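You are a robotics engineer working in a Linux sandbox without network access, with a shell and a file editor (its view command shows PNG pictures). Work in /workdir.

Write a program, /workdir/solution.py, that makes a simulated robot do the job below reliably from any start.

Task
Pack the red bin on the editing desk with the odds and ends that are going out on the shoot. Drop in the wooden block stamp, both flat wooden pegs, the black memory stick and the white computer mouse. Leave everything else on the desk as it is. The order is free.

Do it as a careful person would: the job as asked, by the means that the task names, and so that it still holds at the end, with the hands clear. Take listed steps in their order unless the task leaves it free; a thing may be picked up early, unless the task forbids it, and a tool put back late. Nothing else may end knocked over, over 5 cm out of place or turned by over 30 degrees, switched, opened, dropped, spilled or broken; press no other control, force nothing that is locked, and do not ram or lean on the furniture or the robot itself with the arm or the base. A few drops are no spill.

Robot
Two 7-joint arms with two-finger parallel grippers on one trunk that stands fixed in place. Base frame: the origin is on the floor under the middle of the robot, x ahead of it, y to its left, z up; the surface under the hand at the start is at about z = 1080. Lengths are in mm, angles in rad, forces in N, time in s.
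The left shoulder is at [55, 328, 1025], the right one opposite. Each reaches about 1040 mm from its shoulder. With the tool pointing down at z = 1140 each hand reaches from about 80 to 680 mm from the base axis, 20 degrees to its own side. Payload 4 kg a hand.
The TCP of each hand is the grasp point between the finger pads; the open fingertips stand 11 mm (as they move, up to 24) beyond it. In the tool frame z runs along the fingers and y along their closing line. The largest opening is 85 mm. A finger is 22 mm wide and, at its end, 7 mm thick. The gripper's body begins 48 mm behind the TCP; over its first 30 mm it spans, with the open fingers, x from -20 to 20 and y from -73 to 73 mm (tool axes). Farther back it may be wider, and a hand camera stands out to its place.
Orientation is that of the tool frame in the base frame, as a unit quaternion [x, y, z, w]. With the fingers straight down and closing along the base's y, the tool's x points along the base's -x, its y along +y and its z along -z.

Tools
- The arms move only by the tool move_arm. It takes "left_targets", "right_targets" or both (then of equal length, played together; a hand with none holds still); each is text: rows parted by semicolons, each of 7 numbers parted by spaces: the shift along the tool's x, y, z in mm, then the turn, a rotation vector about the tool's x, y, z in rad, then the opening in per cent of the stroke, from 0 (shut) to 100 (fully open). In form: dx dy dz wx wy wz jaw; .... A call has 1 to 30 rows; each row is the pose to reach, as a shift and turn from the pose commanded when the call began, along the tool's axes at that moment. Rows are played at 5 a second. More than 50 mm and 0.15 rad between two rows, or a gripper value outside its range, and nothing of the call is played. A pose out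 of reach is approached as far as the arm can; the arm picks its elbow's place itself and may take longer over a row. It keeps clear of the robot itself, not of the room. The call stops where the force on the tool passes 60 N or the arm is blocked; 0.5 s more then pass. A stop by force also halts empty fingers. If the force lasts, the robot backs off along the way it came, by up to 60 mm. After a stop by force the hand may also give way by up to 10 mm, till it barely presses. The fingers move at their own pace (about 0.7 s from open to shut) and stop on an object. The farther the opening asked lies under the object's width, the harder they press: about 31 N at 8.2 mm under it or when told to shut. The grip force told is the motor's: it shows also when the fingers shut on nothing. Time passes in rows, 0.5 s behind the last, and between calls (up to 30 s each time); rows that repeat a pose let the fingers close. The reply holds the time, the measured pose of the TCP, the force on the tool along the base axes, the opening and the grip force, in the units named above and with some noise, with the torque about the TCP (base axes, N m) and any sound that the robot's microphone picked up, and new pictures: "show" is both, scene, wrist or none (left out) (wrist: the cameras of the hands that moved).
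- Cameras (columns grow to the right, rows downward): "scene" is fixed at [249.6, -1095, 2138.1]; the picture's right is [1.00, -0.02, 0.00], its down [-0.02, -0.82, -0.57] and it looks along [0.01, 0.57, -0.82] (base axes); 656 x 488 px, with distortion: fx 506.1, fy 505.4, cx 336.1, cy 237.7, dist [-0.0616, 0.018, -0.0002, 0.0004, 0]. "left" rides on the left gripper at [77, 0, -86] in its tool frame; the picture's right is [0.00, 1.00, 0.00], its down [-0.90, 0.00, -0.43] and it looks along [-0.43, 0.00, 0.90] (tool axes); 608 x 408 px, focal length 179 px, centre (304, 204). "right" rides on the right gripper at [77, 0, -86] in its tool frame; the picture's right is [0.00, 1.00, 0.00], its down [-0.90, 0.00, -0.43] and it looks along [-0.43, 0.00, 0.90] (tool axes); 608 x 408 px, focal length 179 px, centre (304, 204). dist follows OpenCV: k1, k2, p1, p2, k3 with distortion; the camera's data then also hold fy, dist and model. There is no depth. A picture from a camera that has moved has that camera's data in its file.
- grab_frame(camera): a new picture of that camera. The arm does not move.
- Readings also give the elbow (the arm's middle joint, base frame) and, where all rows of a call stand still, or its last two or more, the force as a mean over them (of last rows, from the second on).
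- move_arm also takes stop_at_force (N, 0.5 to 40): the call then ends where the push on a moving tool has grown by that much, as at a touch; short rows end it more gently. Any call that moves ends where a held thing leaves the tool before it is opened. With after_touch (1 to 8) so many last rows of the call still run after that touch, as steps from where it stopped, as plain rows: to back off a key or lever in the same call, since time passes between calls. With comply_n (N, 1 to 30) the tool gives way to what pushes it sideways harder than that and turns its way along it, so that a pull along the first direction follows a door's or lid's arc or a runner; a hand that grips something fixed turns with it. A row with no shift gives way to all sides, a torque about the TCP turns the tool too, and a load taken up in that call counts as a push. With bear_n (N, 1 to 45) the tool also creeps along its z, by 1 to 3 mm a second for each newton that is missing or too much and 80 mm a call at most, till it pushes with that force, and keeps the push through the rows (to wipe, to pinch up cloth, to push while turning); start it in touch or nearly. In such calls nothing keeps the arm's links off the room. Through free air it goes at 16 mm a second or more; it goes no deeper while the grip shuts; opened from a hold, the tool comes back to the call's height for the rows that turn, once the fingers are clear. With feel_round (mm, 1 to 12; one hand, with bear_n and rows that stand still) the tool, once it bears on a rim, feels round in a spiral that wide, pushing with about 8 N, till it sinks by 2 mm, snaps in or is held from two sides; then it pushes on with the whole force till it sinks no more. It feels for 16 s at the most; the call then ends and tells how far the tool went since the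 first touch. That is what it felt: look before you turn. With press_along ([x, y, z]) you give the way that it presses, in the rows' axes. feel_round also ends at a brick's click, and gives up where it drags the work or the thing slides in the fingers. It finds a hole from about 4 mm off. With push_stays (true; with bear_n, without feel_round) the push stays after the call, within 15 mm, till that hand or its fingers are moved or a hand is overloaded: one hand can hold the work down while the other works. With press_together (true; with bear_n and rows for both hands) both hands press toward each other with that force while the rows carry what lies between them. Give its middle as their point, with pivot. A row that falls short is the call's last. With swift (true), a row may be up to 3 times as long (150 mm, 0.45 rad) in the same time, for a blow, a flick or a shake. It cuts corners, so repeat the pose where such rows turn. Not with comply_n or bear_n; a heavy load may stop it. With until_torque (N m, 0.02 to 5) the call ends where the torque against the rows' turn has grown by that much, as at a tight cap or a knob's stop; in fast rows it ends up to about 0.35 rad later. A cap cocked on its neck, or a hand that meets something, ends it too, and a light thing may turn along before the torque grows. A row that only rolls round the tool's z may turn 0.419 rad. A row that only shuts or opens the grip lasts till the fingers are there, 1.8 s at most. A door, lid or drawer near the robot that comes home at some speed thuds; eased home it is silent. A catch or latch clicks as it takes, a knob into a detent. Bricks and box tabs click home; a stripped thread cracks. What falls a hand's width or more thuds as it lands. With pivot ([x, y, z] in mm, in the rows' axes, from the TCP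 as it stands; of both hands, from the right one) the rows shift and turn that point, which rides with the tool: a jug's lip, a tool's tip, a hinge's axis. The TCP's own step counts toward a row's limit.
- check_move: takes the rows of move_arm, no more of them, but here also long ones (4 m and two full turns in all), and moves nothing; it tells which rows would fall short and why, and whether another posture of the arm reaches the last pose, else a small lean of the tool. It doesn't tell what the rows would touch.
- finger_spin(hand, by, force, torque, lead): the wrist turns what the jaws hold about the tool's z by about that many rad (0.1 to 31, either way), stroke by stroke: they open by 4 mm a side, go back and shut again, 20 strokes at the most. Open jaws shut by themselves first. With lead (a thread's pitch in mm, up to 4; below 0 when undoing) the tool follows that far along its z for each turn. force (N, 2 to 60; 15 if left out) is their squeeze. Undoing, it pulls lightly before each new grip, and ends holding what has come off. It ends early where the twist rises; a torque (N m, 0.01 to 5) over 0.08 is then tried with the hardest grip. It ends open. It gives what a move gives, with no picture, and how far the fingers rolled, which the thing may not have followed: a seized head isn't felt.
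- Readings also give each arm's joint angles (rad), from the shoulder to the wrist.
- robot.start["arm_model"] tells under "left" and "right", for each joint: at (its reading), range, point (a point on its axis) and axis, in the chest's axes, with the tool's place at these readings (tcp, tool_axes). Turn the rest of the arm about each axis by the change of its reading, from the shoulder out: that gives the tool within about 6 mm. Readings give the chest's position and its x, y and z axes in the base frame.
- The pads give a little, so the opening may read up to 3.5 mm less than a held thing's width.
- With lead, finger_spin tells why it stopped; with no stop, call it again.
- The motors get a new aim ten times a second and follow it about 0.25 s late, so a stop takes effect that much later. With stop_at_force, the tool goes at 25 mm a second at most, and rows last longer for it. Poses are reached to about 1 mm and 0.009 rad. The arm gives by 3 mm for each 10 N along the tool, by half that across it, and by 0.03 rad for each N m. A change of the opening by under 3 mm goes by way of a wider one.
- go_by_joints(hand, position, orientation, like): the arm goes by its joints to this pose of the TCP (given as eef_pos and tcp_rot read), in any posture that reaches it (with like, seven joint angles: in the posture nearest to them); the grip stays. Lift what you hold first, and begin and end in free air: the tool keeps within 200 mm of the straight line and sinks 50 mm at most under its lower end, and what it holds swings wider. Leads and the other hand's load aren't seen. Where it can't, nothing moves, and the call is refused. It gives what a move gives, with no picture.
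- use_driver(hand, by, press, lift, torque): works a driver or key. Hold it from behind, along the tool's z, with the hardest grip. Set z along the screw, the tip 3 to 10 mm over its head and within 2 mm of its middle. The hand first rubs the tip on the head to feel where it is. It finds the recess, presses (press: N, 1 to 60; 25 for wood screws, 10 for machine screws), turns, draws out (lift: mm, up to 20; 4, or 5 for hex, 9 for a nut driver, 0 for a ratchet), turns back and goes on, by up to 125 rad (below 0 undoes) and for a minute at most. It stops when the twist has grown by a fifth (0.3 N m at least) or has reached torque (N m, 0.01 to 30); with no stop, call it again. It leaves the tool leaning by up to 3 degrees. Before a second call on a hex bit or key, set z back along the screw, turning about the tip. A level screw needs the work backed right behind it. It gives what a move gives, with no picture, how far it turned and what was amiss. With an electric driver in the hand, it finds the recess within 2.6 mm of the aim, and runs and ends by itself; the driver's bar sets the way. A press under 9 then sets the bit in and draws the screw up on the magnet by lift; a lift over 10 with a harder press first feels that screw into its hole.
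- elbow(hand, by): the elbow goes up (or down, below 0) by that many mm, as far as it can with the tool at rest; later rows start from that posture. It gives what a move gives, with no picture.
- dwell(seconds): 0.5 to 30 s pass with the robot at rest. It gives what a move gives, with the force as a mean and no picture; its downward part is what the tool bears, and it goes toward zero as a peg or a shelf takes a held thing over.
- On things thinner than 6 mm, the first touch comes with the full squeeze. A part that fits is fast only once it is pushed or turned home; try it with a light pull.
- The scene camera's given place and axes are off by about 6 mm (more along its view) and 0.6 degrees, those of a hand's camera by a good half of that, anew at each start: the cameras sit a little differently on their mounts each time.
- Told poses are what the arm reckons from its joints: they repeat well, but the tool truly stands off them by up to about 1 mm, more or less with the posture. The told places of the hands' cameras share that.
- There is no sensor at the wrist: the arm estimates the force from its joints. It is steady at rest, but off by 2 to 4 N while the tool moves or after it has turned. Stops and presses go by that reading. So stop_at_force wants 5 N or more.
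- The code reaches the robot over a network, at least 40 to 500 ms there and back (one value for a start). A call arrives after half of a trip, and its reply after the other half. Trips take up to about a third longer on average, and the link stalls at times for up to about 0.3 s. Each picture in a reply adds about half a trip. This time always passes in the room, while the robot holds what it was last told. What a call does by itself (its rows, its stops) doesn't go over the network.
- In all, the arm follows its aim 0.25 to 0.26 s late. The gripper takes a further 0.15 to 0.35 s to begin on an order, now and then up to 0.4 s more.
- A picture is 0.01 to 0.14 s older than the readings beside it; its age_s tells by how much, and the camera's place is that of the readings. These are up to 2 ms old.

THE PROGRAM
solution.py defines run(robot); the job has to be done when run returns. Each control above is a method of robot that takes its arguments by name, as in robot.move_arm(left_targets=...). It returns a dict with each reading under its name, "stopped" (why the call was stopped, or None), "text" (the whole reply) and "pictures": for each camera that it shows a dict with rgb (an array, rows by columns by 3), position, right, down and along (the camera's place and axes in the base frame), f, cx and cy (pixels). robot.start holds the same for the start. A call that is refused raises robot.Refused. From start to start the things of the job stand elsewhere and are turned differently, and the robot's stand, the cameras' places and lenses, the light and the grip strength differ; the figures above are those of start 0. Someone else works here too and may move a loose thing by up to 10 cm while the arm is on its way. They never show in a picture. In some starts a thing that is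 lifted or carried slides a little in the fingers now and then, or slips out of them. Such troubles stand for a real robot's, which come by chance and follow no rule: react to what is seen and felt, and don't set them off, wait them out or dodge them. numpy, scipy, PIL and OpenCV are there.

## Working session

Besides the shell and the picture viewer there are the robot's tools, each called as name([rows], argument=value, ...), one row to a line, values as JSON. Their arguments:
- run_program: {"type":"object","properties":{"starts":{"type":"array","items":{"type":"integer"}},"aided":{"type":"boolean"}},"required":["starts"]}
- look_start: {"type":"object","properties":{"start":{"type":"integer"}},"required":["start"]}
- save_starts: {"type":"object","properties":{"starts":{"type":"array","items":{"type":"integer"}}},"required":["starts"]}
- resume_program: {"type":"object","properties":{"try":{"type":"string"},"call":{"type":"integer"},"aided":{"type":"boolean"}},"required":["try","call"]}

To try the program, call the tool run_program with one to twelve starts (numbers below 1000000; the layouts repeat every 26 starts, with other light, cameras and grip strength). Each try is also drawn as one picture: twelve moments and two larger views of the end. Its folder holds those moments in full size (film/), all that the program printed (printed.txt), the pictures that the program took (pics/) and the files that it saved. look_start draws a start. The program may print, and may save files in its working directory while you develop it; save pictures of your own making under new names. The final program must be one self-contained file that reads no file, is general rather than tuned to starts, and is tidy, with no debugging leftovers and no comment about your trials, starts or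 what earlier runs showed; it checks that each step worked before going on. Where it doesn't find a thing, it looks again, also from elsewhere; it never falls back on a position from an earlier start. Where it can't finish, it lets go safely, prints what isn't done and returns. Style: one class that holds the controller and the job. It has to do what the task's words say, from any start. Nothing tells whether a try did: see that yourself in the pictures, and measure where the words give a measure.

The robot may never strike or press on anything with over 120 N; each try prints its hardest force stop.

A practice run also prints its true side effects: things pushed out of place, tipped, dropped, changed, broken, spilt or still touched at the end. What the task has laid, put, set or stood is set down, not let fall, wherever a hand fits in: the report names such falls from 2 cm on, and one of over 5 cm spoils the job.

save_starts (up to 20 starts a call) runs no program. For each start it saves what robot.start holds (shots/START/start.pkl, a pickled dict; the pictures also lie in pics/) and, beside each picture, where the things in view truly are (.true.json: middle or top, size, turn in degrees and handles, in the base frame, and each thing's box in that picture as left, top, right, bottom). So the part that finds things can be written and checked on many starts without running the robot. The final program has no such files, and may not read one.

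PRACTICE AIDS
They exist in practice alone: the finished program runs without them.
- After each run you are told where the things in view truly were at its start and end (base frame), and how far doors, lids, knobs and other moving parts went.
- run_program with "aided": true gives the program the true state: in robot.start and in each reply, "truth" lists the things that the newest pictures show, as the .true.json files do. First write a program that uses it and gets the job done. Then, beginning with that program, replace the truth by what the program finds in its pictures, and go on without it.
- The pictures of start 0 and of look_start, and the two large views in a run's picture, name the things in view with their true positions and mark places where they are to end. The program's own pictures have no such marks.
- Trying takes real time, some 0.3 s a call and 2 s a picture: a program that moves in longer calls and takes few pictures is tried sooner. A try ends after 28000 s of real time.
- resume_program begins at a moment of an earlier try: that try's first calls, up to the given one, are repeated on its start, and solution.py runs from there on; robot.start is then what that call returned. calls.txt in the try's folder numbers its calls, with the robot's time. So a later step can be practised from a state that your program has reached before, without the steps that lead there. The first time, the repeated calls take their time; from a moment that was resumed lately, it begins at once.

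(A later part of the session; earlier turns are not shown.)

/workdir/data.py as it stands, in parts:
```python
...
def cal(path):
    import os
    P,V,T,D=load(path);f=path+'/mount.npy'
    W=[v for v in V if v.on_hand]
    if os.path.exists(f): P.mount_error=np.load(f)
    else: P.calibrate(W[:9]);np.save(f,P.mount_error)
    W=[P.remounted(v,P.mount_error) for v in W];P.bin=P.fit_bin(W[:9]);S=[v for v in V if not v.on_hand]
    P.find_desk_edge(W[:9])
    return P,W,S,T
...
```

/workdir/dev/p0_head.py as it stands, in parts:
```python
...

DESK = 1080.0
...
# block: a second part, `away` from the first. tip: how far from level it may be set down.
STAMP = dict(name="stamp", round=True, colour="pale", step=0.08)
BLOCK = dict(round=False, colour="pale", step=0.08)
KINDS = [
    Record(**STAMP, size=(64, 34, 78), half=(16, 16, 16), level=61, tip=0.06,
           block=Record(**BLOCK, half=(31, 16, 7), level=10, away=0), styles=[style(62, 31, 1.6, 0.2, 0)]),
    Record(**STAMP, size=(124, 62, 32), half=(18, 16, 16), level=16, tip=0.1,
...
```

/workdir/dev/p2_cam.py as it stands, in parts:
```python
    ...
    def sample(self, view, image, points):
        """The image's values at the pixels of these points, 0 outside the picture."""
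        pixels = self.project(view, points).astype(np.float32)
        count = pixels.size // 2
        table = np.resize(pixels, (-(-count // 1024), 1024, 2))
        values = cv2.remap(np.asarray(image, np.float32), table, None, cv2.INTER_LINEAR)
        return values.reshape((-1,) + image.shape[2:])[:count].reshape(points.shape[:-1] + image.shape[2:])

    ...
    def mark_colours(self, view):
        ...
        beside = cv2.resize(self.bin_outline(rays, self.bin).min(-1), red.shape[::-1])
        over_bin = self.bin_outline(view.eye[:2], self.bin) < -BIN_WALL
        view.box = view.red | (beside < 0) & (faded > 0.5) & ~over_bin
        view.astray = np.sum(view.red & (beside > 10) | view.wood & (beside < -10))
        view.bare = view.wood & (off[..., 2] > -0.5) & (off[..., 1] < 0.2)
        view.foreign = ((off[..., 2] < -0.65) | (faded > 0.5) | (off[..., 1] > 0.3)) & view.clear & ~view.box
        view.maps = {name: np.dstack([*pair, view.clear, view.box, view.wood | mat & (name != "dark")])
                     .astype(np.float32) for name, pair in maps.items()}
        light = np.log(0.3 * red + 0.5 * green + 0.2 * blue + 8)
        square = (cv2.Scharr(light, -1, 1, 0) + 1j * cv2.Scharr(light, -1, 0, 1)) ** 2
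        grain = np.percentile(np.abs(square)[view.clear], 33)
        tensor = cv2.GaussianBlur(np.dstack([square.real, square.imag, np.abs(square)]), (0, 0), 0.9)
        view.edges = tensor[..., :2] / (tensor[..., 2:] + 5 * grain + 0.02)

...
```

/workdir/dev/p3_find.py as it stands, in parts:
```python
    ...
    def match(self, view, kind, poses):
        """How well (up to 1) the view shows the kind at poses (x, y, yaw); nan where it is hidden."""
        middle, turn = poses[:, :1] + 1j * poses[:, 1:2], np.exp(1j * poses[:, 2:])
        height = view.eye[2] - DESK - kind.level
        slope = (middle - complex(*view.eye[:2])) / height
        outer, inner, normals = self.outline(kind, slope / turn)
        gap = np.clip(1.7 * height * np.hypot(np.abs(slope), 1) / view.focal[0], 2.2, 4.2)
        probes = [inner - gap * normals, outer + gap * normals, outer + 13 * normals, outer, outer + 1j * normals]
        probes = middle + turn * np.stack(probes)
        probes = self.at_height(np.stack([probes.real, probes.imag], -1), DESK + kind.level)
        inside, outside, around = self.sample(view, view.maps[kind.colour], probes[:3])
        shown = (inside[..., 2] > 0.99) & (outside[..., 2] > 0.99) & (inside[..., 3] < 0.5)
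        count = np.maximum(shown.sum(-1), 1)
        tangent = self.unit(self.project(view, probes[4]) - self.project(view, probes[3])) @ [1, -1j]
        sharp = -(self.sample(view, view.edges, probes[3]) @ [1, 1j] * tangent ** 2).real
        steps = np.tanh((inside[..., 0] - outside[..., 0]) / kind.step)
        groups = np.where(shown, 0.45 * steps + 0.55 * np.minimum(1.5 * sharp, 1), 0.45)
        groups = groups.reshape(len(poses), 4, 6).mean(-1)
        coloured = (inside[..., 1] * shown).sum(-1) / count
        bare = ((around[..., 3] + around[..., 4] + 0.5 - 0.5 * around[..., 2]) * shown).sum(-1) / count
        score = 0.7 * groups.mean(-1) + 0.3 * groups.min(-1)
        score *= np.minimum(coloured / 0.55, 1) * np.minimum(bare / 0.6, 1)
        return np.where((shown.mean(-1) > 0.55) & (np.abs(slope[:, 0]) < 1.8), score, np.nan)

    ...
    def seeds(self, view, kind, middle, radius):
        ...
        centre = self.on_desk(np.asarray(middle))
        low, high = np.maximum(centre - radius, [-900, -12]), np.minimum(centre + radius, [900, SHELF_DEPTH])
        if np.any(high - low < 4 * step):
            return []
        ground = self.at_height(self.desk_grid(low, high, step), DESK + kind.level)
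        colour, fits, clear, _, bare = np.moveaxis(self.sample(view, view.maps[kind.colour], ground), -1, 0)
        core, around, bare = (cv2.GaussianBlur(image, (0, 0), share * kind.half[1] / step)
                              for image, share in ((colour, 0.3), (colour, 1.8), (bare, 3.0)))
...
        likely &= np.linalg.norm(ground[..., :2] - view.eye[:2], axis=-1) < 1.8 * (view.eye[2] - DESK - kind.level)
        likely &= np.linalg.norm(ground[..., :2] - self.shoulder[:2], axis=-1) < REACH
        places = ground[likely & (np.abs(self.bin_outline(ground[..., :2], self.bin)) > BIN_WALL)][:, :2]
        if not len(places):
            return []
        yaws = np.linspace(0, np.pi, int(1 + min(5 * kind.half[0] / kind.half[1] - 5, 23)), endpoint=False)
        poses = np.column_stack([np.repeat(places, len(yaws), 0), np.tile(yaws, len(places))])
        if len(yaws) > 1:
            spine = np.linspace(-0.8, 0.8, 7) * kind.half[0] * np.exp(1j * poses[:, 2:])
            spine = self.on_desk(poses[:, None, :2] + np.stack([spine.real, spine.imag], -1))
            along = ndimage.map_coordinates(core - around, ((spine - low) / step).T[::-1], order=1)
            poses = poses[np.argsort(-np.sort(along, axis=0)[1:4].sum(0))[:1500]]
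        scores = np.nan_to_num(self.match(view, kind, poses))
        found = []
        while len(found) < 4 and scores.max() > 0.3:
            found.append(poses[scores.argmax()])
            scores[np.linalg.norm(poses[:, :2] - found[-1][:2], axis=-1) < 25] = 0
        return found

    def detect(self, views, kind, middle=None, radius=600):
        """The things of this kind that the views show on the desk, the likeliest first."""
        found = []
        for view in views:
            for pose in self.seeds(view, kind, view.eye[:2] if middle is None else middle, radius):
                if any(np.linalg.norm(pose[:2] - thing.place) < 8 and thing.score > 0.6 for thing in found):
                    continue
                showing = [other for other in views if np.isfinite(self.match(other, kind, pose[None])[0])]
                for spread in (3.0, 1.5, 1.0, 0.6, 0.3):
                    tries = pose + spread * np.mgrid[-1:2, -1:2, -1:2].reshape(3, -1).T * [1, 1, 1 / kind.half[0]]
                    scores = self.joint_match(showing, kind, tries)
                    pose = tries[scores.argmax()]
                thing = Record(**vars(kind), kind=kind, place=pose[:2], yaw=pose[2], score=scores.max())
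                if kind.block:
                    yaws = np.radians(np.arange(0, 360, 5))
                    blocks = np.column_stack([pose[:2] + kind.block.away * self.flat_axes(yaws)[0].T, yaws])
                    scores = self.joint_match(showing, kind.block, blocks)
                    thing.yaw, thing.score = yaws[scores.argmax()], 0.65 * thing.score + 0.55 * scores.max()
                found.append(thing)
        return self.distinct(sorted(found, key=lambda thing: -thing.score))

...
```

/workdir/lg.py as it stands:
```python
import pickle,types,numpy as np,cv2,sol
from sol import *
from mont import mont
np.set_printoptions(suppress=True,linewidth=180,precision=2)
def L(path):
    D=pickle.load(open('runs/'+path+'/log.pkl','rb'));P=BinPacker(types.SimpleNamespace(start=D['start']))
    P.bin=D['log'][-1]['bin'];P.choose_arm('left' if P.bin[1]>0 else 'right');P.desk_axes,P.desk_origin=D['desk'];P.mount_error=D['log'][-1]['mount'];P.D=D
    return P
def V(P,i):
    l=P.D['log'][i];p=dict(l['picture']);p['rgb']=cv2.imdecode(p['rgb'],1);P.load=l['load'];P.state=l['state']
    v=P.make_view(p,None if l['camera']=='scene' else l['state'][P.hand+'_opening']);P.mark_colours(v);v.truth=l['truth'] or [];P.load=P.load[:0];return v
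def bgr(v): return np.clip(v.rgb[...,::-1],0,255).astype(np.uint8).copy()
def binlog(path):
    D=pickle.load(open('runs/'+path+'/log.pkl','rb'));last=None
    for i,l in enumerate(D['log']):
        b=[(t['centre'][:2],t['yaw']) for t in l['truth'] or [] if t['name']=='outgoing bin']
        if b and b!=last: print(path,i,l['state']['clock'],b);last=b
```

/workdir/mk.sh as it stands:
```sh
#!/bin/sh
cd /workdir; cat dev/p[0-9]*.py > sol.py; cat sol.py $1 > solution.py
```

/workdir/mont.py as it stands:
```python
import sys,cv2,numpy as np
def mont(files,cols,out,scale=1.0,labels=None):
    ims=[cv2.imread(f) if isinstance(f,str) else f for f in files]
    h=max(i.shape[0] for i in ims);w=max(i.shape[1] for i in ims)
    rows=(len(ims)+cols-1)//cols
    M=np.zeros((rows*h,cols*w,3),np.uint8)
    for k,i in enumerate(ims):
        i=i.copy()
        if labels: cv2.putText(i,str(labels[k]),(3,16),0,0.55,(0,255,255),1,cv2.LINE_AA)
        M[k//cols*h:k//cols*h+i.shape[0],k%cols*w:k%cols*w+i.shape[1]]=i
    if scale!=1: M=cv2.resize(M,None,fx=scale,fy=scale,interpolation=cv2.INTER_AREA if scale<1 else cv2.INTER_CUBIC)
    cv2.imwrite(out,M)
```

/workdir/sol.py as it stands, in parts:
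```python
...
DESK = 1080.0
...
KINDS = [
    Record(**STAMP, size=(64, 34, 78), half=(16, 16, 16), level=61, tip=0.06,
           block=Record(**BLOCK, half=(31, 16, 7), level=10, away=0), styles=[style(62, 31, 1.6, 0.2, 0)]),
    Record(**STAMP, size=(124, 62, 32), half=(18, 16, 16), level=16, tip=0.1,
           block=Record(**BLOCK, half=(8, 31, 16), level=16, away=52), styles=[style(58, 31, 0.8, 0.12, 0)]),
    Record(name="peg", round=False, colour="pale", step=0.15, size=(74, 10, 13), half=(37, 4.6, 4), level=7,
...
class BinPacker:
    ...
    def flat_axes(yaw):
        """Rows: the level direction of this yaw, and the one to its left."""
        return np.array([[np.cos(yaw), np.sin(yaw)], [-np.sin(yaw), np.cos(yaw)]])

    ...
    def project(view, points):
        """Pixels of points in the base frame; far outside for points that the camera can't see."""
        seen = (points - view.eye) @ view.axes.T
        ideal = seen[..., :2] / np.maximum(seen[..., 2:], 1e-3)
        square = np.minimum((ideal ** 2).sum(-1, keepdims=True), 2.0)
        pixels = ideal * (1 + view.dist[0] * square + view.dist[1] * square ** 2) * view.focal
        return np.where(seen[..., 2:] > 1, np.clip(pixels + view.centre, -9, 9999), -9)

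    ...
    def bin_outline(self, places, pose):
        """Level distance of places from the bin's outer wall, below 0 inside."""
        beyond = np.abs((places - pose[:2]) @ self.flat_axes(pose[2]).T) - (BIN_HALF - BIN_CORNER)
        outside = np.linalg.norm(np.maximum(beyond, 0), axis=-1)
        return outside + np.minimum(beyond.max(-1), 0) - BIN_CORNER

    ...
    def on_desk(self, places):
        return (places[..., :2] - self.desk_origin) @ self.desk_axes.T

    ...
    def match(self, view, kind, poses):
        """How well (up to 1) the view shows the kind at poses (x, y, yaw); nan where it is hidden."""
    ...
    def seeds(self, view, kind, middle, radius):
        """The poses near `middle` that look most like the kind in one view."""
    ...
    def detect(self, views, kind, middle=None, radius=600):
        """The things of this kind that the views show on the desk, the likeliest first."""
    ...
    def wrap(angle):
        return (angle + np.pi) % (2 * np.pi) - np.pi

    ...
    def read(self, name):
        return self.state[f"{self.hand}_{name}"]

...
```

View /workdir/v/a.png

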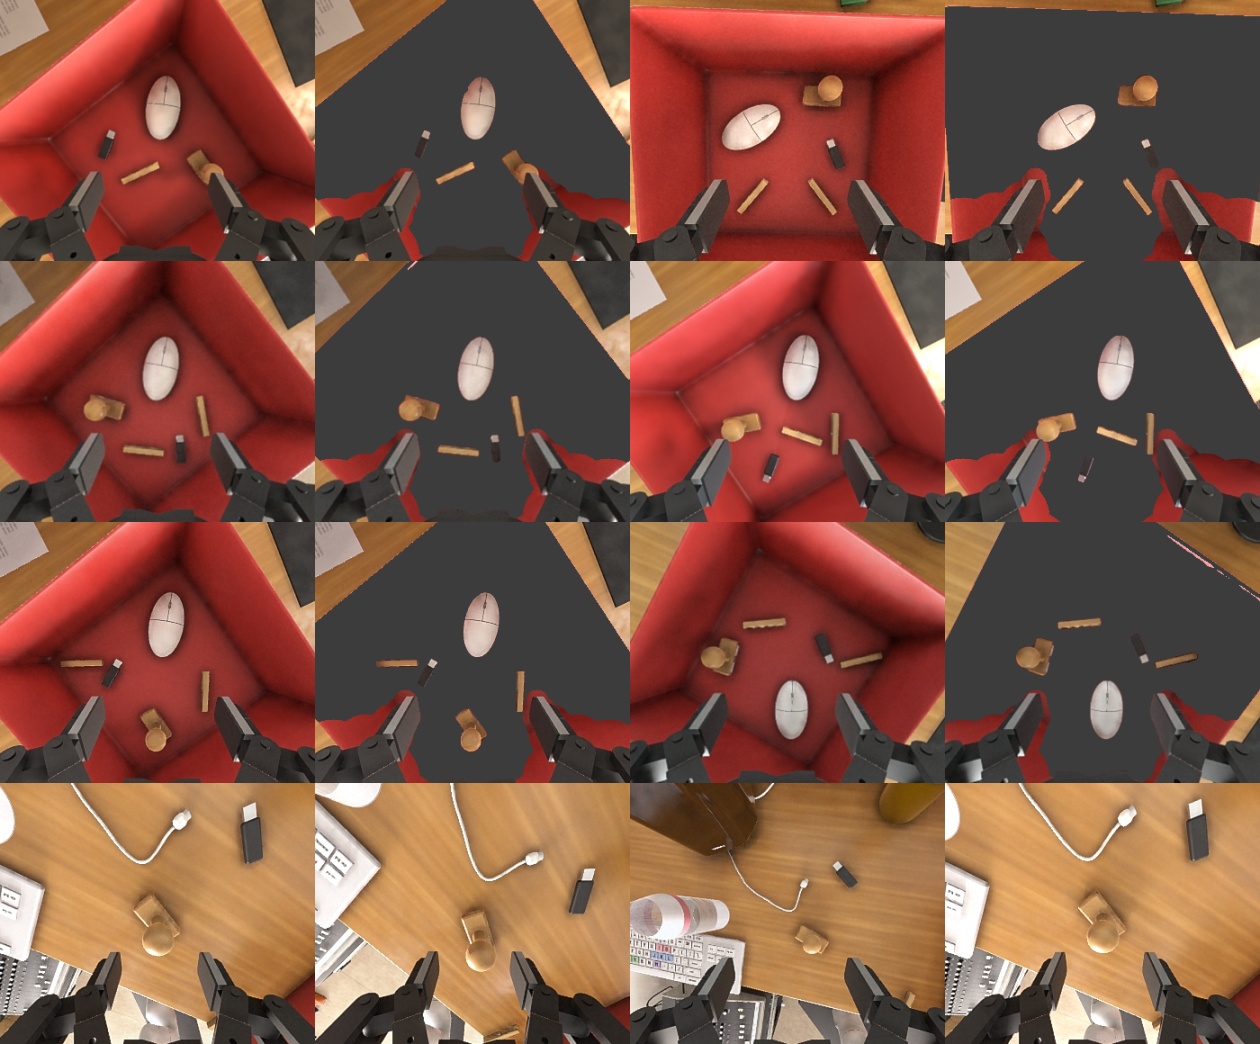

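```bash
cd /workdir && cat > t_ev.py <<'E'
# single-view detector statistics against logged truth
from lg import *
import sys,glob,os,multiprocessing as mp
NM={'archive stamp':'stamp','wooden peg':'peg','memory stick':'stick','computer mouse':'mouse'}
def truths(P,v):
    o=[]
    for t in v.truth:
        if t['name'] in NM and not(t['name']=='memory stick' and P.on_desk(np.array(t['centre']))[1]>415 and P.on_desk(np.array(t['centre']))[0]>0): o.append((NM[t['name']],np.array(t['centre']),np.radians(t['yaw']),t))
    return o
def one(a):
    path,names=a;P=L(path);rows=[];fp=[]
    for i,l in enumerate(P.D['log']):
        if l['camera']=='scene': continue
        v=V(P,i);T=truths(P,v)
        for name in names:
            F=sorted([f for k in KINDS if k.name==name for f in P.detect([v],k)],key=lambda f:-f.score)
            F=[f for f in F if P.bin_outline(f.place,P.bin)>0]
            used=set()
            for n,c,yaw,t in T:
                if n!=name or P.bin_outline(c[:2],P.bin)<0: continue
                k=[k for k in KINDS if k.name==name][0]
                near=[f for f in F if f.kind is k and np.linalg.norm(f.place-c[:2])<14];used|={id(f) for f in near}
                sl=np.linalg.norm(v.eye[:2]-c[:2])/(v.eye[2]-DESK-k.level)
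                if np.isfinite(P.match(v,k,np.array([[*c[:2],yaw]]))[0]) and sl<0.9:
                    f=near[0] if near else None;e=(f.place-c[:2])@P.flat_axes(yaw).T if f else [0,0]
                    rows.append((name,path,i,round(sl,2),round(v.eye[2]-DESK),f.score if f else 0,*e,np.degrees(P.wrap(2*(f.yaw-yaw))/2) if f else 0))
            fp+=[(name+('L' if name=='stamp' and f.level<30 else ''),round(float(f.score),2),path,i,P.on_desk(f.place).round().tolist()) for f in F if id(f) not in used and f.score>.45]
    return rows,fp
if __name__=='__main__':
    names=sys.argv[1].split(',');paths=sorted(os.path.basename(os.path.dirname(p)) for g in sys.argv[2:] for p in glob.glob(f'runs/{g}*/log.pkl'))
    R=mp.Pool(2).map(one,[(p,names) for p in paths]);rows=[r for a,b in R for r in a];fp=[r for a,b in R for r in b]
    for n in names:
        r=[x for x in rows if x[0]==n];s=np.array([x[5:] for x in r]);close=np.array([x[4]<250 for x in r]);ok=s[:,0]>0
        print(n,len(r),'score pct 5/20/50',np.percentile(s[:,0],[5,20,50]),'close',np.sort(s[close,0])[:8],'err90 along/across/yaw',np.percentile(np.abs(s[ok,1:]),90,axis=0),'close max',np.abs(s[ok&close,1:]).max(0))
        print('  worst',[(x[1][4:],x[2],x[3].item(),x[4],round(float(x[5]),2)) for x in sorted(r,key=lambda x:x[5])[:5]])
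        for m in (n,n+'L'):
            f=sorted([x for x in fp if x[0]==m],key=lambda x:-x[1])
            if f: print('  false',m,len(f),[(x[1],x[2][4:],x[3],x[4]) for x in f[:5]])
E
export OMP_NUM_THREADS=1; time python3 t_ev.py stamp,peg,stick,mouse 009 010
```

```text
stamp 37 score pct 5/20/50 [0.   0.53 0.71] close [0.   0.   0.4  0.52 0.54 0.63 0.65 0.74] err90 along/across/yaw [ 3.46  6.03 16.1 ] close max [ 3.29  3.28 14.  ]
  worst [('start39', 6, 0.79, 339, 0.0), ('start39', 10, 0.56, 199, 0.0), ('start39', 13, 0.52, 200, 0.0), ('start39', 11, 0.68, 201, 0.4), ('start11', 0, 0.74, 373, 0.42)]
  false stamp 10 [(0.59, 'start21', 2, [459.0, 170.0]), (0.52, 'start13', 16, [-186.0, 32.0]), (0.5, 'start38', 0, [139.0, 5.0]), (0.5, 'start38', 2, [545.0, 135.0]), (0.5, 'start9', 18, [-414.0, 23.0])]
  false stampL 67 [(0.75, 'start24', 9, [-278.0, 285.0]), (0.7, 'start38', 7, [-329.0, 314.0]), (0.69, 'start24', 6, [-285.0, 265.0]), (0.67, 'start11', 6, [-241.0, 151.0]), (0.67, 'start39', 10, [-432.0, 142.0])]
peg 55 score pct 5/20/50 [0.   0.85 0.94] close [0.89 0.91 0.92 0.94 0.95 0.95 0.95 0.95] err90 along/across/yaw [2.55 2.46 3.21] close max [2.57 1.48 3.96]
  worst [('start13', 0, 0.87, 374, 0.0), ('start13', 7, 0.77, 344, 0.0), ('start21', 0, 0.75, 360, 0.0), ('start39', 0, 0.88, 368, 0.0), ('start9', 2, 0.69, 342, 0.0)]
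  false peg 55 [(0.97, 'start39', 24, [-184.0, 75.0]), (0.96, 'start21', 8, [-409.0, 56.0]), (0.95, 'start21', 10, [-408.0, 56.0]), (0.94, 'start39', 23, [-213.0, 29.0]), (0.92, 'start39', 6, [-212.0, 30.0])]
stick 39 score pct 5/20/50 [0.73 0.86 0.88] close [0.74 0.87 0.87 0.87 0.88 0.88 0.88 0.88] err90 along/across/yaw [7.71 3.15 2.99] close max [7.85 3.67 3.78]
  worst [('start38', 8, 0.29, 333, 0.62), ('start39', 8, 0.64, 339, 0.67), ('start21', 18, 0.41, 219, 0.74), ('start13', 9, 0.51, 344, 0.76), ('start21', 8, 0.87, 334, 0.82)]
  false stick 7 [(0.51, 'start38', 5, [-253.0, -5.0]), (0.48, 'start38', 4, [287.0, 124.0]), (0.47, 'start13', 16, [-168.0, -10.0]), (0.46, 'start21', 7, [-261.0, -9.0]), (0.46, 'start24', 6, [-310.0, -11.0])]
mouse 27 score pct 5/20/50 [0.71 0.94 0.95] close [0.92 0.93 0.94 0.95 0.97 0.97 0.97 0.97] err90 along/across/yaw [2.02 2.14 5.45] close max [2.26 2.31 5.45]
  worst [('start21', 0, 0.73, 360, 0.65), ('start24', 4, 0.52, 343, 0.67), ('start39', 2, 0.3, 345, 0.79), ('start21', 4, 0.4, 329, 0.83), ('start39', 17, 0.69, 207, 0.92)]
  false mouse 5 [(0.53, 'start39', 12, [-588.0, 72.0]), (0.52, 'start21', 2, [280.0, 164.0]), (0.52, 'start39', 14, [-638.0, 154.0]), (0.5, 'start38', 14, [-581.0, 56.0]), (0.46, 'start24', 10, [-584.0, 52.0])]
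real	0m43.013s
user	1m15.367s
sys	0m2.584s
```

```bash
cd /workdir && python3 - <<'E'
s=open('t_ev.py').read()
s=s.replace("if id(f) not in used and f.score>.45]","if id(f) not in used and f.score>.45 and not(name=='peg' and any('peg' in t['name'] and np.linalg.norm(f.place-t['centre'][:2])<18 for t in v.truth))]")
open('t_ev.py','w').write(s)
from t_ev import *
ims=[]
for p,i in(('010_start39',10),('010_start39',13),('010_start39',6),('010_start11',0),('009_start38',20)):
    P=L(p);v=V(P,i);T=[t for t in truths(P,v) if t[0]=='stamp']
    if not T: continue
    c=T[0][1];px=P.project(v,np.array([*c[:2],DESK+50]));z=3;M=np.array([[z,0,120-z*px[0]],[0,z,110-z*px[1]]])
    w=lambda x:cv2.warpAffine(np.clip(x,0,255).astype(np.uint8),M,(240,220),flags=cv2.INTER_CUBIC)
    g=lambda x:cv2.cvtColor(w(x),cv2.COLOR_GRAY2BGR)
    Lg=np.log(cv2.GaussianBlur(v.rgb,(0,0),.6)+8)
    gm=lambda x:np.hypot(cv2.Scharr(x,-1,1,0),cv2.Scharr(x,-1,0,1))/32
    ims+=[w(bgr(v)),g(gm(Lg[...,0])*2500),g(gm(Lg[...,2])*2500),g(np.linalg.norm(v.edges,axis=-1)*255),g(128+300*v.maps['pale'][...,0]*v.maps['pale'][...,1])]
    print(P.match(v,KINDS[0],np.array([[*c[:2],0]])),P.match(v,KINDS[0].block,np.array([[*c[:2],T[0][2]]])),[np.round(s[:2]-c[:2]) for s in P.seeds(v,KINDS[0],c[:2],60)])
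mont(ims,5,'v/a.png')
E
```

```text
[0.15] [0.54] [array([-43., -33.]), array([-2., 32.]), array([-4., -4.]), array([ 25., -21.])]
[0.19] [0.41] [array([-43., -33.]), array([ 23., -23.]), array([-78.,   0.]), array([-2., 32.])]
[0.36] [0.46] [array([ 30., -26.]), array([-6., -7.])]
[0.54] [-0.04] [array([-1., -2.]), array([-27.,  44.])]
[0.68] [0.66] [array([2., 1.])]
```

View /workdir/v/a.png

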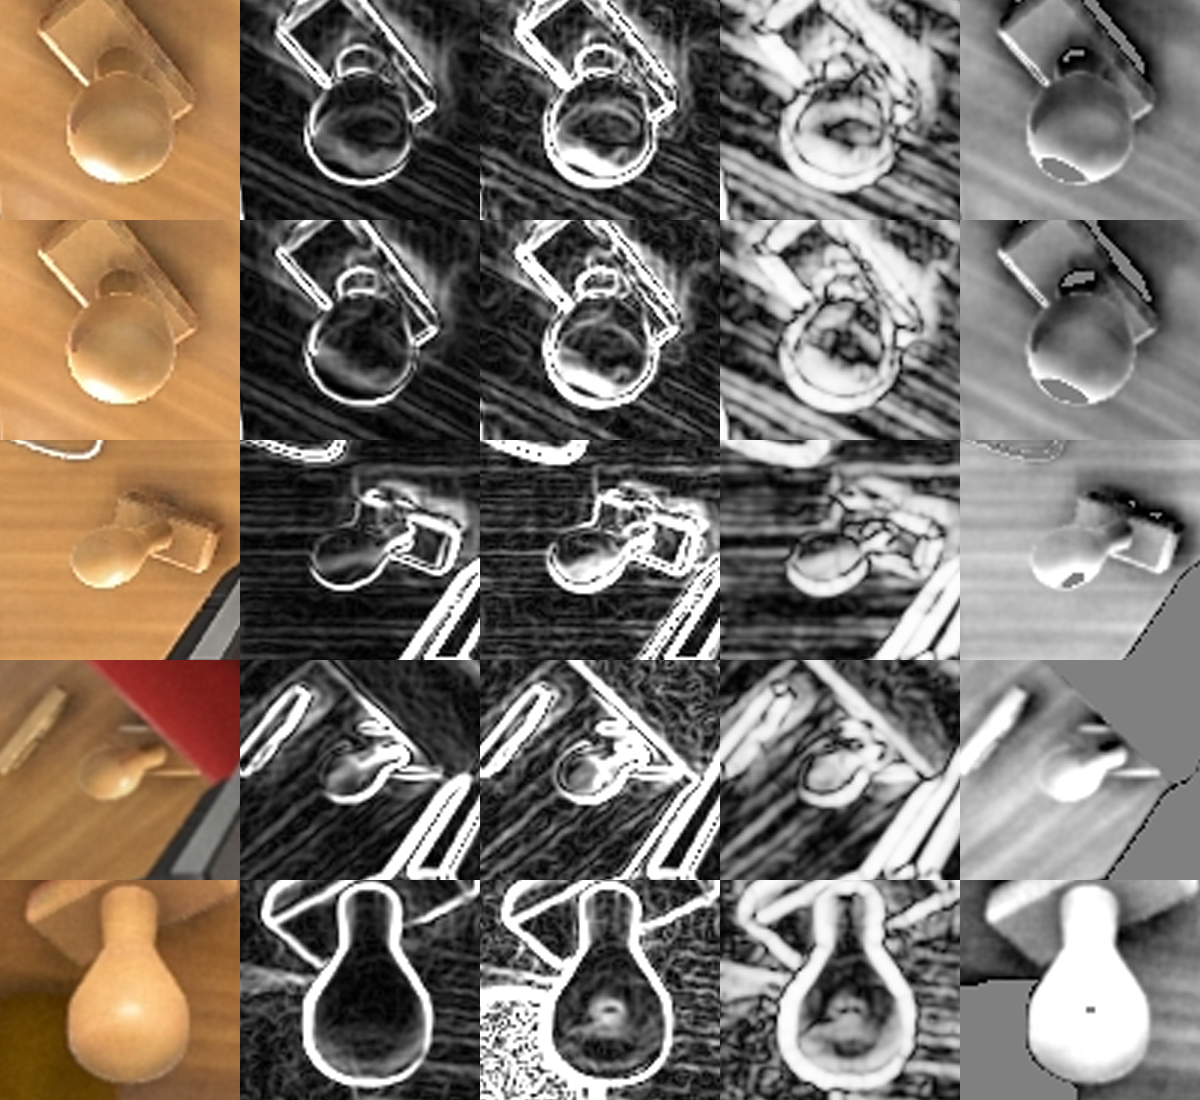

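```bash
cd /workdir && python3 - <<'E'
s=open('dev/p2_cam.py').read()
s=s.replace("light = np.log(0.3 * red + 0.5 * green + 0.2 * blue + 8)","light = np.log((1 - X('B', .7)) * green + X('B', .7) * blue + 8)")
s=s.replace("(tensor[..., 2:] + 5 * grain + 0.02)","(tensor[..., 2:] + X('G', 3) * grain + X('F', .5))")
s=s.replace("(0, 0), 0.9)\n","(0, 0), X('S', .9))\n")
open('dev/p2_cam.py','w').write(s)
s=open('dev/p0_head.py').read()
s=s.replace("DESK = 1080.0","import os\nX = lambda k, d: float(os.environ.get(k, d))\nDESK = 1080.0")
s=s.replace('STAMP = dict(name="stamp", round=True, colour="pale", step=0.08)','STAMP = dict(name="stamp", round=True, colour="pale", step=None)').replace('BLOCK = dict(round=False, colour="pale", step=0.08)','BLOCK = dict(round=False, colour="pale", step=None)')
s=s.replace("half=(16, 16, 16), level=61","half=(X('R', 15.5), X('R', 15.5), X('C', 16)), level=X('H', 61)").replace("half=(31, 16, 7), level=10","half=(31, 16, X('BC', 7)), level=X('BL', 10)")
open('dev/p0_head.py','w').write(s)
s=open('dev/p3_find.py').read()
a=s.index('        steps = np.tanh');b=s.index('        coloured = ')
s=s[:a]+'''        marks = np.minimum(X('K', 1.5) * sharp, 1)
        if kind.step:
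            marks = 0.55 * marks + 0.45 * np.tanh((inside[..., 0] - outside[..., 0]) / kind.step)
        groups = np.where(shown, marks, 0.45).reshape(len(poses), 4, 6).mean(-1)
'''+s[b:]
s=s.replace('''        likely = (core - around > 0.3 * kind.step) & (fits > 0.5) & (clear > 0.5) & (bare > 0.2)
''','''        if kind.step:
            appeal = (core - around - 0.3 * kind.step) * (fits > 0.5)
        else:
            edges = np.linalg.norm(self.sample(view, view.edges, ground), axis=-1)
            appeal = (cv2.GaussianBlur(edges, (0, 0), 3.5) - 0.2) * (cv2.blur(fits, (7, 7)) > 0.6)
        likely = (appeal > 0) & (clear > 0.5) & (bare > 0.2)
''')
a=s.index('        if len(yaws) > 1:');b=s.index('        scores = np.nan_to_num(self.match(view, kind, poses))')
s=s[:a]+'''        spine = np.linspace(-1, 1, 7) * (kind.half[0] - kind.half[1]) * np.exp(1j * poses[:, 2:])
        spine = self.on_desk(poses[:, None, :2] + np.stack([spine.real, spine.imag], -1))
        along = ndimage.map_coordinates(appeal, ((spine - low) / step).T[::-1], order=1)
        poses = poses[np.argsort(-np.sort(along, axis=0)[1:4].sum(0))[:3000]]
'''+s[b:]
s=s.replace("0.65 * thing.score + 0.55 * scores.max()","X('W', .6) * thing.score + (1.1 - X('W', .6)) * scores.max()")
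open('dev/p3_find.py','w').write(s)
E
./mk.sh dev/d2.py; export OMP_NUM_THREADS=1; time python3 t_ev.py stamp 009 010 | cut -c1-260;  F=1.5 python3 t_ev.py stamp 009 010| cut -c1-260; F=.15 python3 t_ev.py stamp 009 010| cut -c1-260
```

```text
stamp 37 score pct 5/20/50 [0.36 0.59 0.69] close [0.66 0.68 0.69 0.7  0.71 0.71 0.72 0.73] err90 along/across/yaw [ 2.4   2.57 36.4 ] close max [ 2.23  1.71 14.  ]
  worst [('start11', 0, 0.74, 373, 0.31), ('start9', 8, 0.85, 347, 0.33), ('start13', 9, 0.55, 344, 0.37), ('start38', 6, 0.43, 328, 0.4), ('start21', 8, 0.7, 334, 0.47)]
  false stamp 1 [(0.47, 'start38', 0, [142.0, 5.0])]
  false stampL 27 [(0.63, 'start24', 9, [-278.0, 285.0]), (0.62, 'start24', 6, [-285.0, 266.0]), (0.58, 'start39', 8, [-402.0, 144.0]), (0.58, 'start39', 11, [-388.0, 121.0]), (0.57, 'start38', 7, [-329.0, 314.0])]
stamp 37 score pct 5/20/50 [0.35 0.56 0.63] close [0.6  0.62 0.62 0.62 0.63 0.64 0.67 0.68] err90 along/across/yaw [ 2.13  2.13 19.4 ] close max [ 1.92  1.39 12.  ]
  worst [('start11', 0, 0.74, 373, 0.28), ('start9', 8, 0.85, 347, 0.32), ('start38', 6, 0.43, 328, 0.35), ('start13', 9, 0.55, 344, 0.37), ('start39', 6, 0.79, 339, 0.44)]
  false stamp 1 [(0.47, 'start38', 0, [142.0, 5.0])]
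  false stampL 12 [(0.57, 'start24', 6, [-284.0, 266.0]), (0.57, 'start24', 9, [-278.0, 285.0]), (0.53, 'start38', 7, [-329.0, 314.0]), (0.53, 'start13', 18, [-173.0, -15.0]), (0.51, 'start39', 11, [-388.0, 121.0])]
stamp 37 score pct 5/20/50 [0.38 0.6  0.71] close [0.69 0.7  0.7  0.71 0.73 0.73 0.75 0.75] err90 along/across/yaw [ 2.47  2.61 36.4 ] close max [ 2.53  2.8  14.  ]
  worst [('start11', 0, 0.74, 373, 0.32), ('start9', 8, 0.85, 347, 0.32), ('start13', 9, 0.55, 344, 0.39), ('start38', 6, 0.43, 328, 0.43), ('start21', 8, 0.7, 334, 0.49)]
  false stamp 1 [(0.46, 'start38', 0, [142.0, 5.0])]
  false stampL 32 [(0.67, 'start24', 6, [-285.0, 265.0]), (0.67, 'start24', 9, [-278.0, 285.0]), (0.62, 'start24', 14, [-300.0, 245.0]), (0.61, 'start39', 8, [-402.0, 144.0]), (0.61, 'start39', 12, [-409.0, 125.0])]
real	0m14.446s
user	0m26.475s
sys	0m0.378s
```

```bash
cd /workdir && ls && cat mk.sh && wc -l dev/*.py && cat dev/p0_head.py dev/p1_geom.py
```

```text
data.py
deskf.py
dev
lg.py
mk.sh
mont.py
pics
runs
shots
sol.py
solution.py
start0
summ.py
t_arm.py
t_bin.py
t_cal.py
t_crop.py
t_det.py
t_edge.py
t_ev.py
t_fp.py
t_fp2.py
t_grip.py
t_hull.py
t_mask.py
t_mug.py
t_plan.py
t_show.py
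v
#!/bin/sh
cd /workdir; cat dev/p[0-9]*.py > sol.py; cat sol.py $1 > solution.py
   42 dev/base.py
   20 dev/d1.py
   35 dev/d2.py
   12 dev/e1.py
   28 dev/e2.py
   77 dev/p0_head.py
   61 dev/p1_geom.py
  221 dev/p2_cam.py
  170 dev/p3_find.py
  221 dev/p4_plan.py
   97 dev/p5_move.py
  168 dev/p6_job.py
 1152 total
"""Packs the stamp, both pegs, the black memory stick and the mouse into the red bin.

Lengths are in mm and places in the base frame. A hand pose is six numbers: the TCP,
the lean of the tool from straight down (a level rotation vector) and its spin.
"""
import itertools
from types import SimpleNamespace as Record

import cv2
import numpy as np
from scipy import ndimage, optimize
from scipy.spatial.transform import Rotation

import os
X = lambda k, d: float(os.environ.get(k, d))
DESK = 1080.0
BIN_HALF, BIN_HEIGHT, BIN_WALL, BIN_FLOOR, BIN_CORNER, BIN_TAPER = 150.0, 140.0, 7.0, 4.0, 8.0, 3.5
UPPER_ARM, FOREARM, HAND = 421.0, 314.5, 309.5
STROKE, REACH = 85.0, 920.0
MOST_LEAN, MOST_ROLL = 1.0, 2.7
HOVER, LAST_STEP, TIP_GAP = 90.0, 16.0, 1.5
PADS = 12
LIKELY, SURE = 0.52, 0.62
STATIONS = [(400, 70), (230, 90), (210, 230), (0, 170), (-210, 200), (-350, 190), (-450, 70), (-240, 50)]
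SHELF_DEPTH = 470.0
MAP_LOW, MAP_HIGH, MAP_STEP = np.array([-900, -20]), np.array([800, 560]), 10
UP = np.array([0.0, 0.0, 1.0])



def style(opening, width, twist, tilt, shift, turn=0.0, cost=0.0):
    return Record(**locals())


# The ways a thing may lie. size: the box round it. half, level: the half axes and the height of the part
# that is matched in pictures and gripped. colour, step: the map that shows that part, and its contrast there.
# block: a second part, `away` from the first. tip: how far from level it may be set down.
STAMP = dict(name="stamp", round=True, colour="pale", step=None)
BLOCK = dict(round=False, colour="pale", step=None)
KINDS = [
    Record(**STAMP, size=(64, 34, 78), half=(X('R', 15.5), X('R', 15.5), X('C', 16)), level=X('H', 61), tip=0.06,
           block=Record(**BLOCK, half=(31, 16, X('BC', 7)), level=X('BL', 10), away=0), styles=[style(62, 31, 1.6, 0.2, 0)]),
    Record(**STAMP, size=(124, 62, 32), half=(18, 16, 16), level=16, tip=0.1,
           block=Record(**BLOCK, half=(8, 31, 16), level=16, away=52), styles=[style(58, 31, 0.8, 0.12, 0)]),
    Record(name="peg", round=False, colour="pale", step=0.15, size=(74, 10, 13), half=(37, 4.6, 4), level=7,
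           tip=0.25, block=None, styles=[style(40, 10, 0.4, 0.14, 18), style(56, 10, 0.8, 0.1, 8, cost=0.5),
                                         style(85, 74, 0.05, 0.04, 0, np.pi / 2, 8)]),
    Record(name="stick", round=False, colour="dark", step=0.3, size=(68, 18, 9), half=(19.5, 8.5, 4), level=4,
           tip=0.25, block=None, styles=[style(46, 18, 0.4, 0.08, 6), style(62, 18, 0.75, 0.06, 3, cost=0.5),
                                         style(85, 55, 0.15, 0.03, 0, np.pi / 2, 5)]),
    Record(name="mouse", round=True, colour="white", step=0.25, size=(112, 62, 29), half=(56, 31, 15), level=12,
           tip=0.12, block=None, styles=[style(85, 60, 0.25, 0.08, 4)]),
]
WANTED = {"stamp": 1, "peg": 2, "stick": 1, "mouse": 1}


class BinPacker:
    """The controller of one arm, its sight and the job."""

    def __init__(self, robot):
        self.robot = robot
        self.state = robot.start
        self.random = np.random.default_rng(0)
        self.mount_error = np.zeros(6)
        self.wood_tone = np.array([0.35, 0.7, 6.0])
        self.bin = None
        self.desk_axes = None
        self.clutter = None
        self.through, self.foreign, self.flat = 0, 0, False
        self.things = []
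        self.bin_view = None
        self.lost_at = None
        self.failures = dict.fromkeys(WANTED, 0)
        self.opening = STROKE
        self.roll_range = MOST_ROLL
        self.load = np.zeros((0, 4))

    # ------------------------------------------------------------------ geometry

    @staticmethod
    def unit(vectors):
        return vectors / np.maximum(np.linalg.norm(vectors, axis=-1, keepdims=True), 1e-9)

    @staticmethod
    def flat_axes(yaw):
        """Rows: the level direction of this yaw, and the one to its left."""
        return np.array([[np.cos(yaw), np.sin(yaw)], [-np.sin(yaw), np.cos(yaw)]])

    @staticmethod
    def at_height(places, height):
        places = np.asarray(places, float)
        return np.concatenate([places, np.broadcast_to(height, places.shape[:-1])[..., None]], -1)

    @staticmethod
    def tool_axes(poses):
        """The tool's axes (columns) at these poses."""
        flat = poses.reshape(-1, 6)
        lean = Rotation.from_rotvec(flat[:, 3:6] * [1, 1, 0])
        spin = Rotation.from_rotvec(flat[:, 3:6] * [0, 0, 1])
        return ((lean * spin).as_matrix() * [1, -1, -1]).reshape(poses.shape[:-1] + (3, 3))

    def lean_of(self, direction):
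        """The lean that turns the tool from straight down into this direction."""
        angle = np.arccos(np.clip(-direction[..., 2:], -1, 1))
        return self.unit(np.cross(-UP, direction))[..., :2] * angle

    def poses_of(self, axes, rough):
        """The poses at the origin that have these tool axes, their spins within half a turn of `rough`."""
        lean = self.lean_of(axes[..., 2])
        side = Rotation.from_rotvec(self.at_height(-lean, 0)).apply(np.array(axes[..., 0]))
        spin = rough + self.wrap(np.arctan2(side[..., 1], side[..., 0]) - rough)
        return np.concatenate([0 * side, self.at_height(lean, spin)], -1)

    @staticmethod
    def tip_length(opening):
        """How far the fingertips stand beyond the TCP."""
        return np.interp(opening, [0, 26, 43, 60, 85], [24.0, 23.5, 22.0, 18.5, 11.0])

    def finger_balls(self, opening):
        """Balls (x, y, z, radius in tool axes) that cover the fingers; the pads come first."""
        tip, half, part = self.tip_length(opening), opening / 2, opening / STROKE
        pads = [(x, half + 4, tip - back, 4.0) for back in (4, 13) for x in (-7, 0, 7)]
        pads += [(x, half + 6, tip - back, 6.5) for back in (23, 34) for x in (-5, 5)]
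        outer = np.linspace((half + 22, tip - 47), (55 + 8 * part, -63 - 24 * part), 5)
        inner = np.linspace((half + 6, tip - 45), (13, -76), 4)
        links = [(x, y, z, 9.5) for y, z in outer for x in (-6, 6)]
        links += [(x, y, z, 8.5) for y, z in inner for x in (-11, 0, 11)]
        one = np.array(pads + links)
        return np.stack([one, one * [1, -1, 1, 1]], 1).reshape(-1, 4)

    def hand_balls(self, opening):
        """Balls that cover the fingers, the gripper's body, the cameras and the wrist."""
        body = [(0, 0, -68, 22), (0, -20, -80, 23), (0, 20, -80, 23)]
        body += [(0, 0, -back, 40) for back in range(115, 290, 28)] + [(0, 0, -HAND, 56)]
        body += [(-42, y, z, 15) for y in (-6, 6) for z in (-95, -112)]
        body += [(82, 0, -99, 22), (52, 0, -112, 12)] + [(60, y, -157, 26) for y in (-24, 0, 24)]
        return np.vstack([self.finger_balls(opening), body])
```

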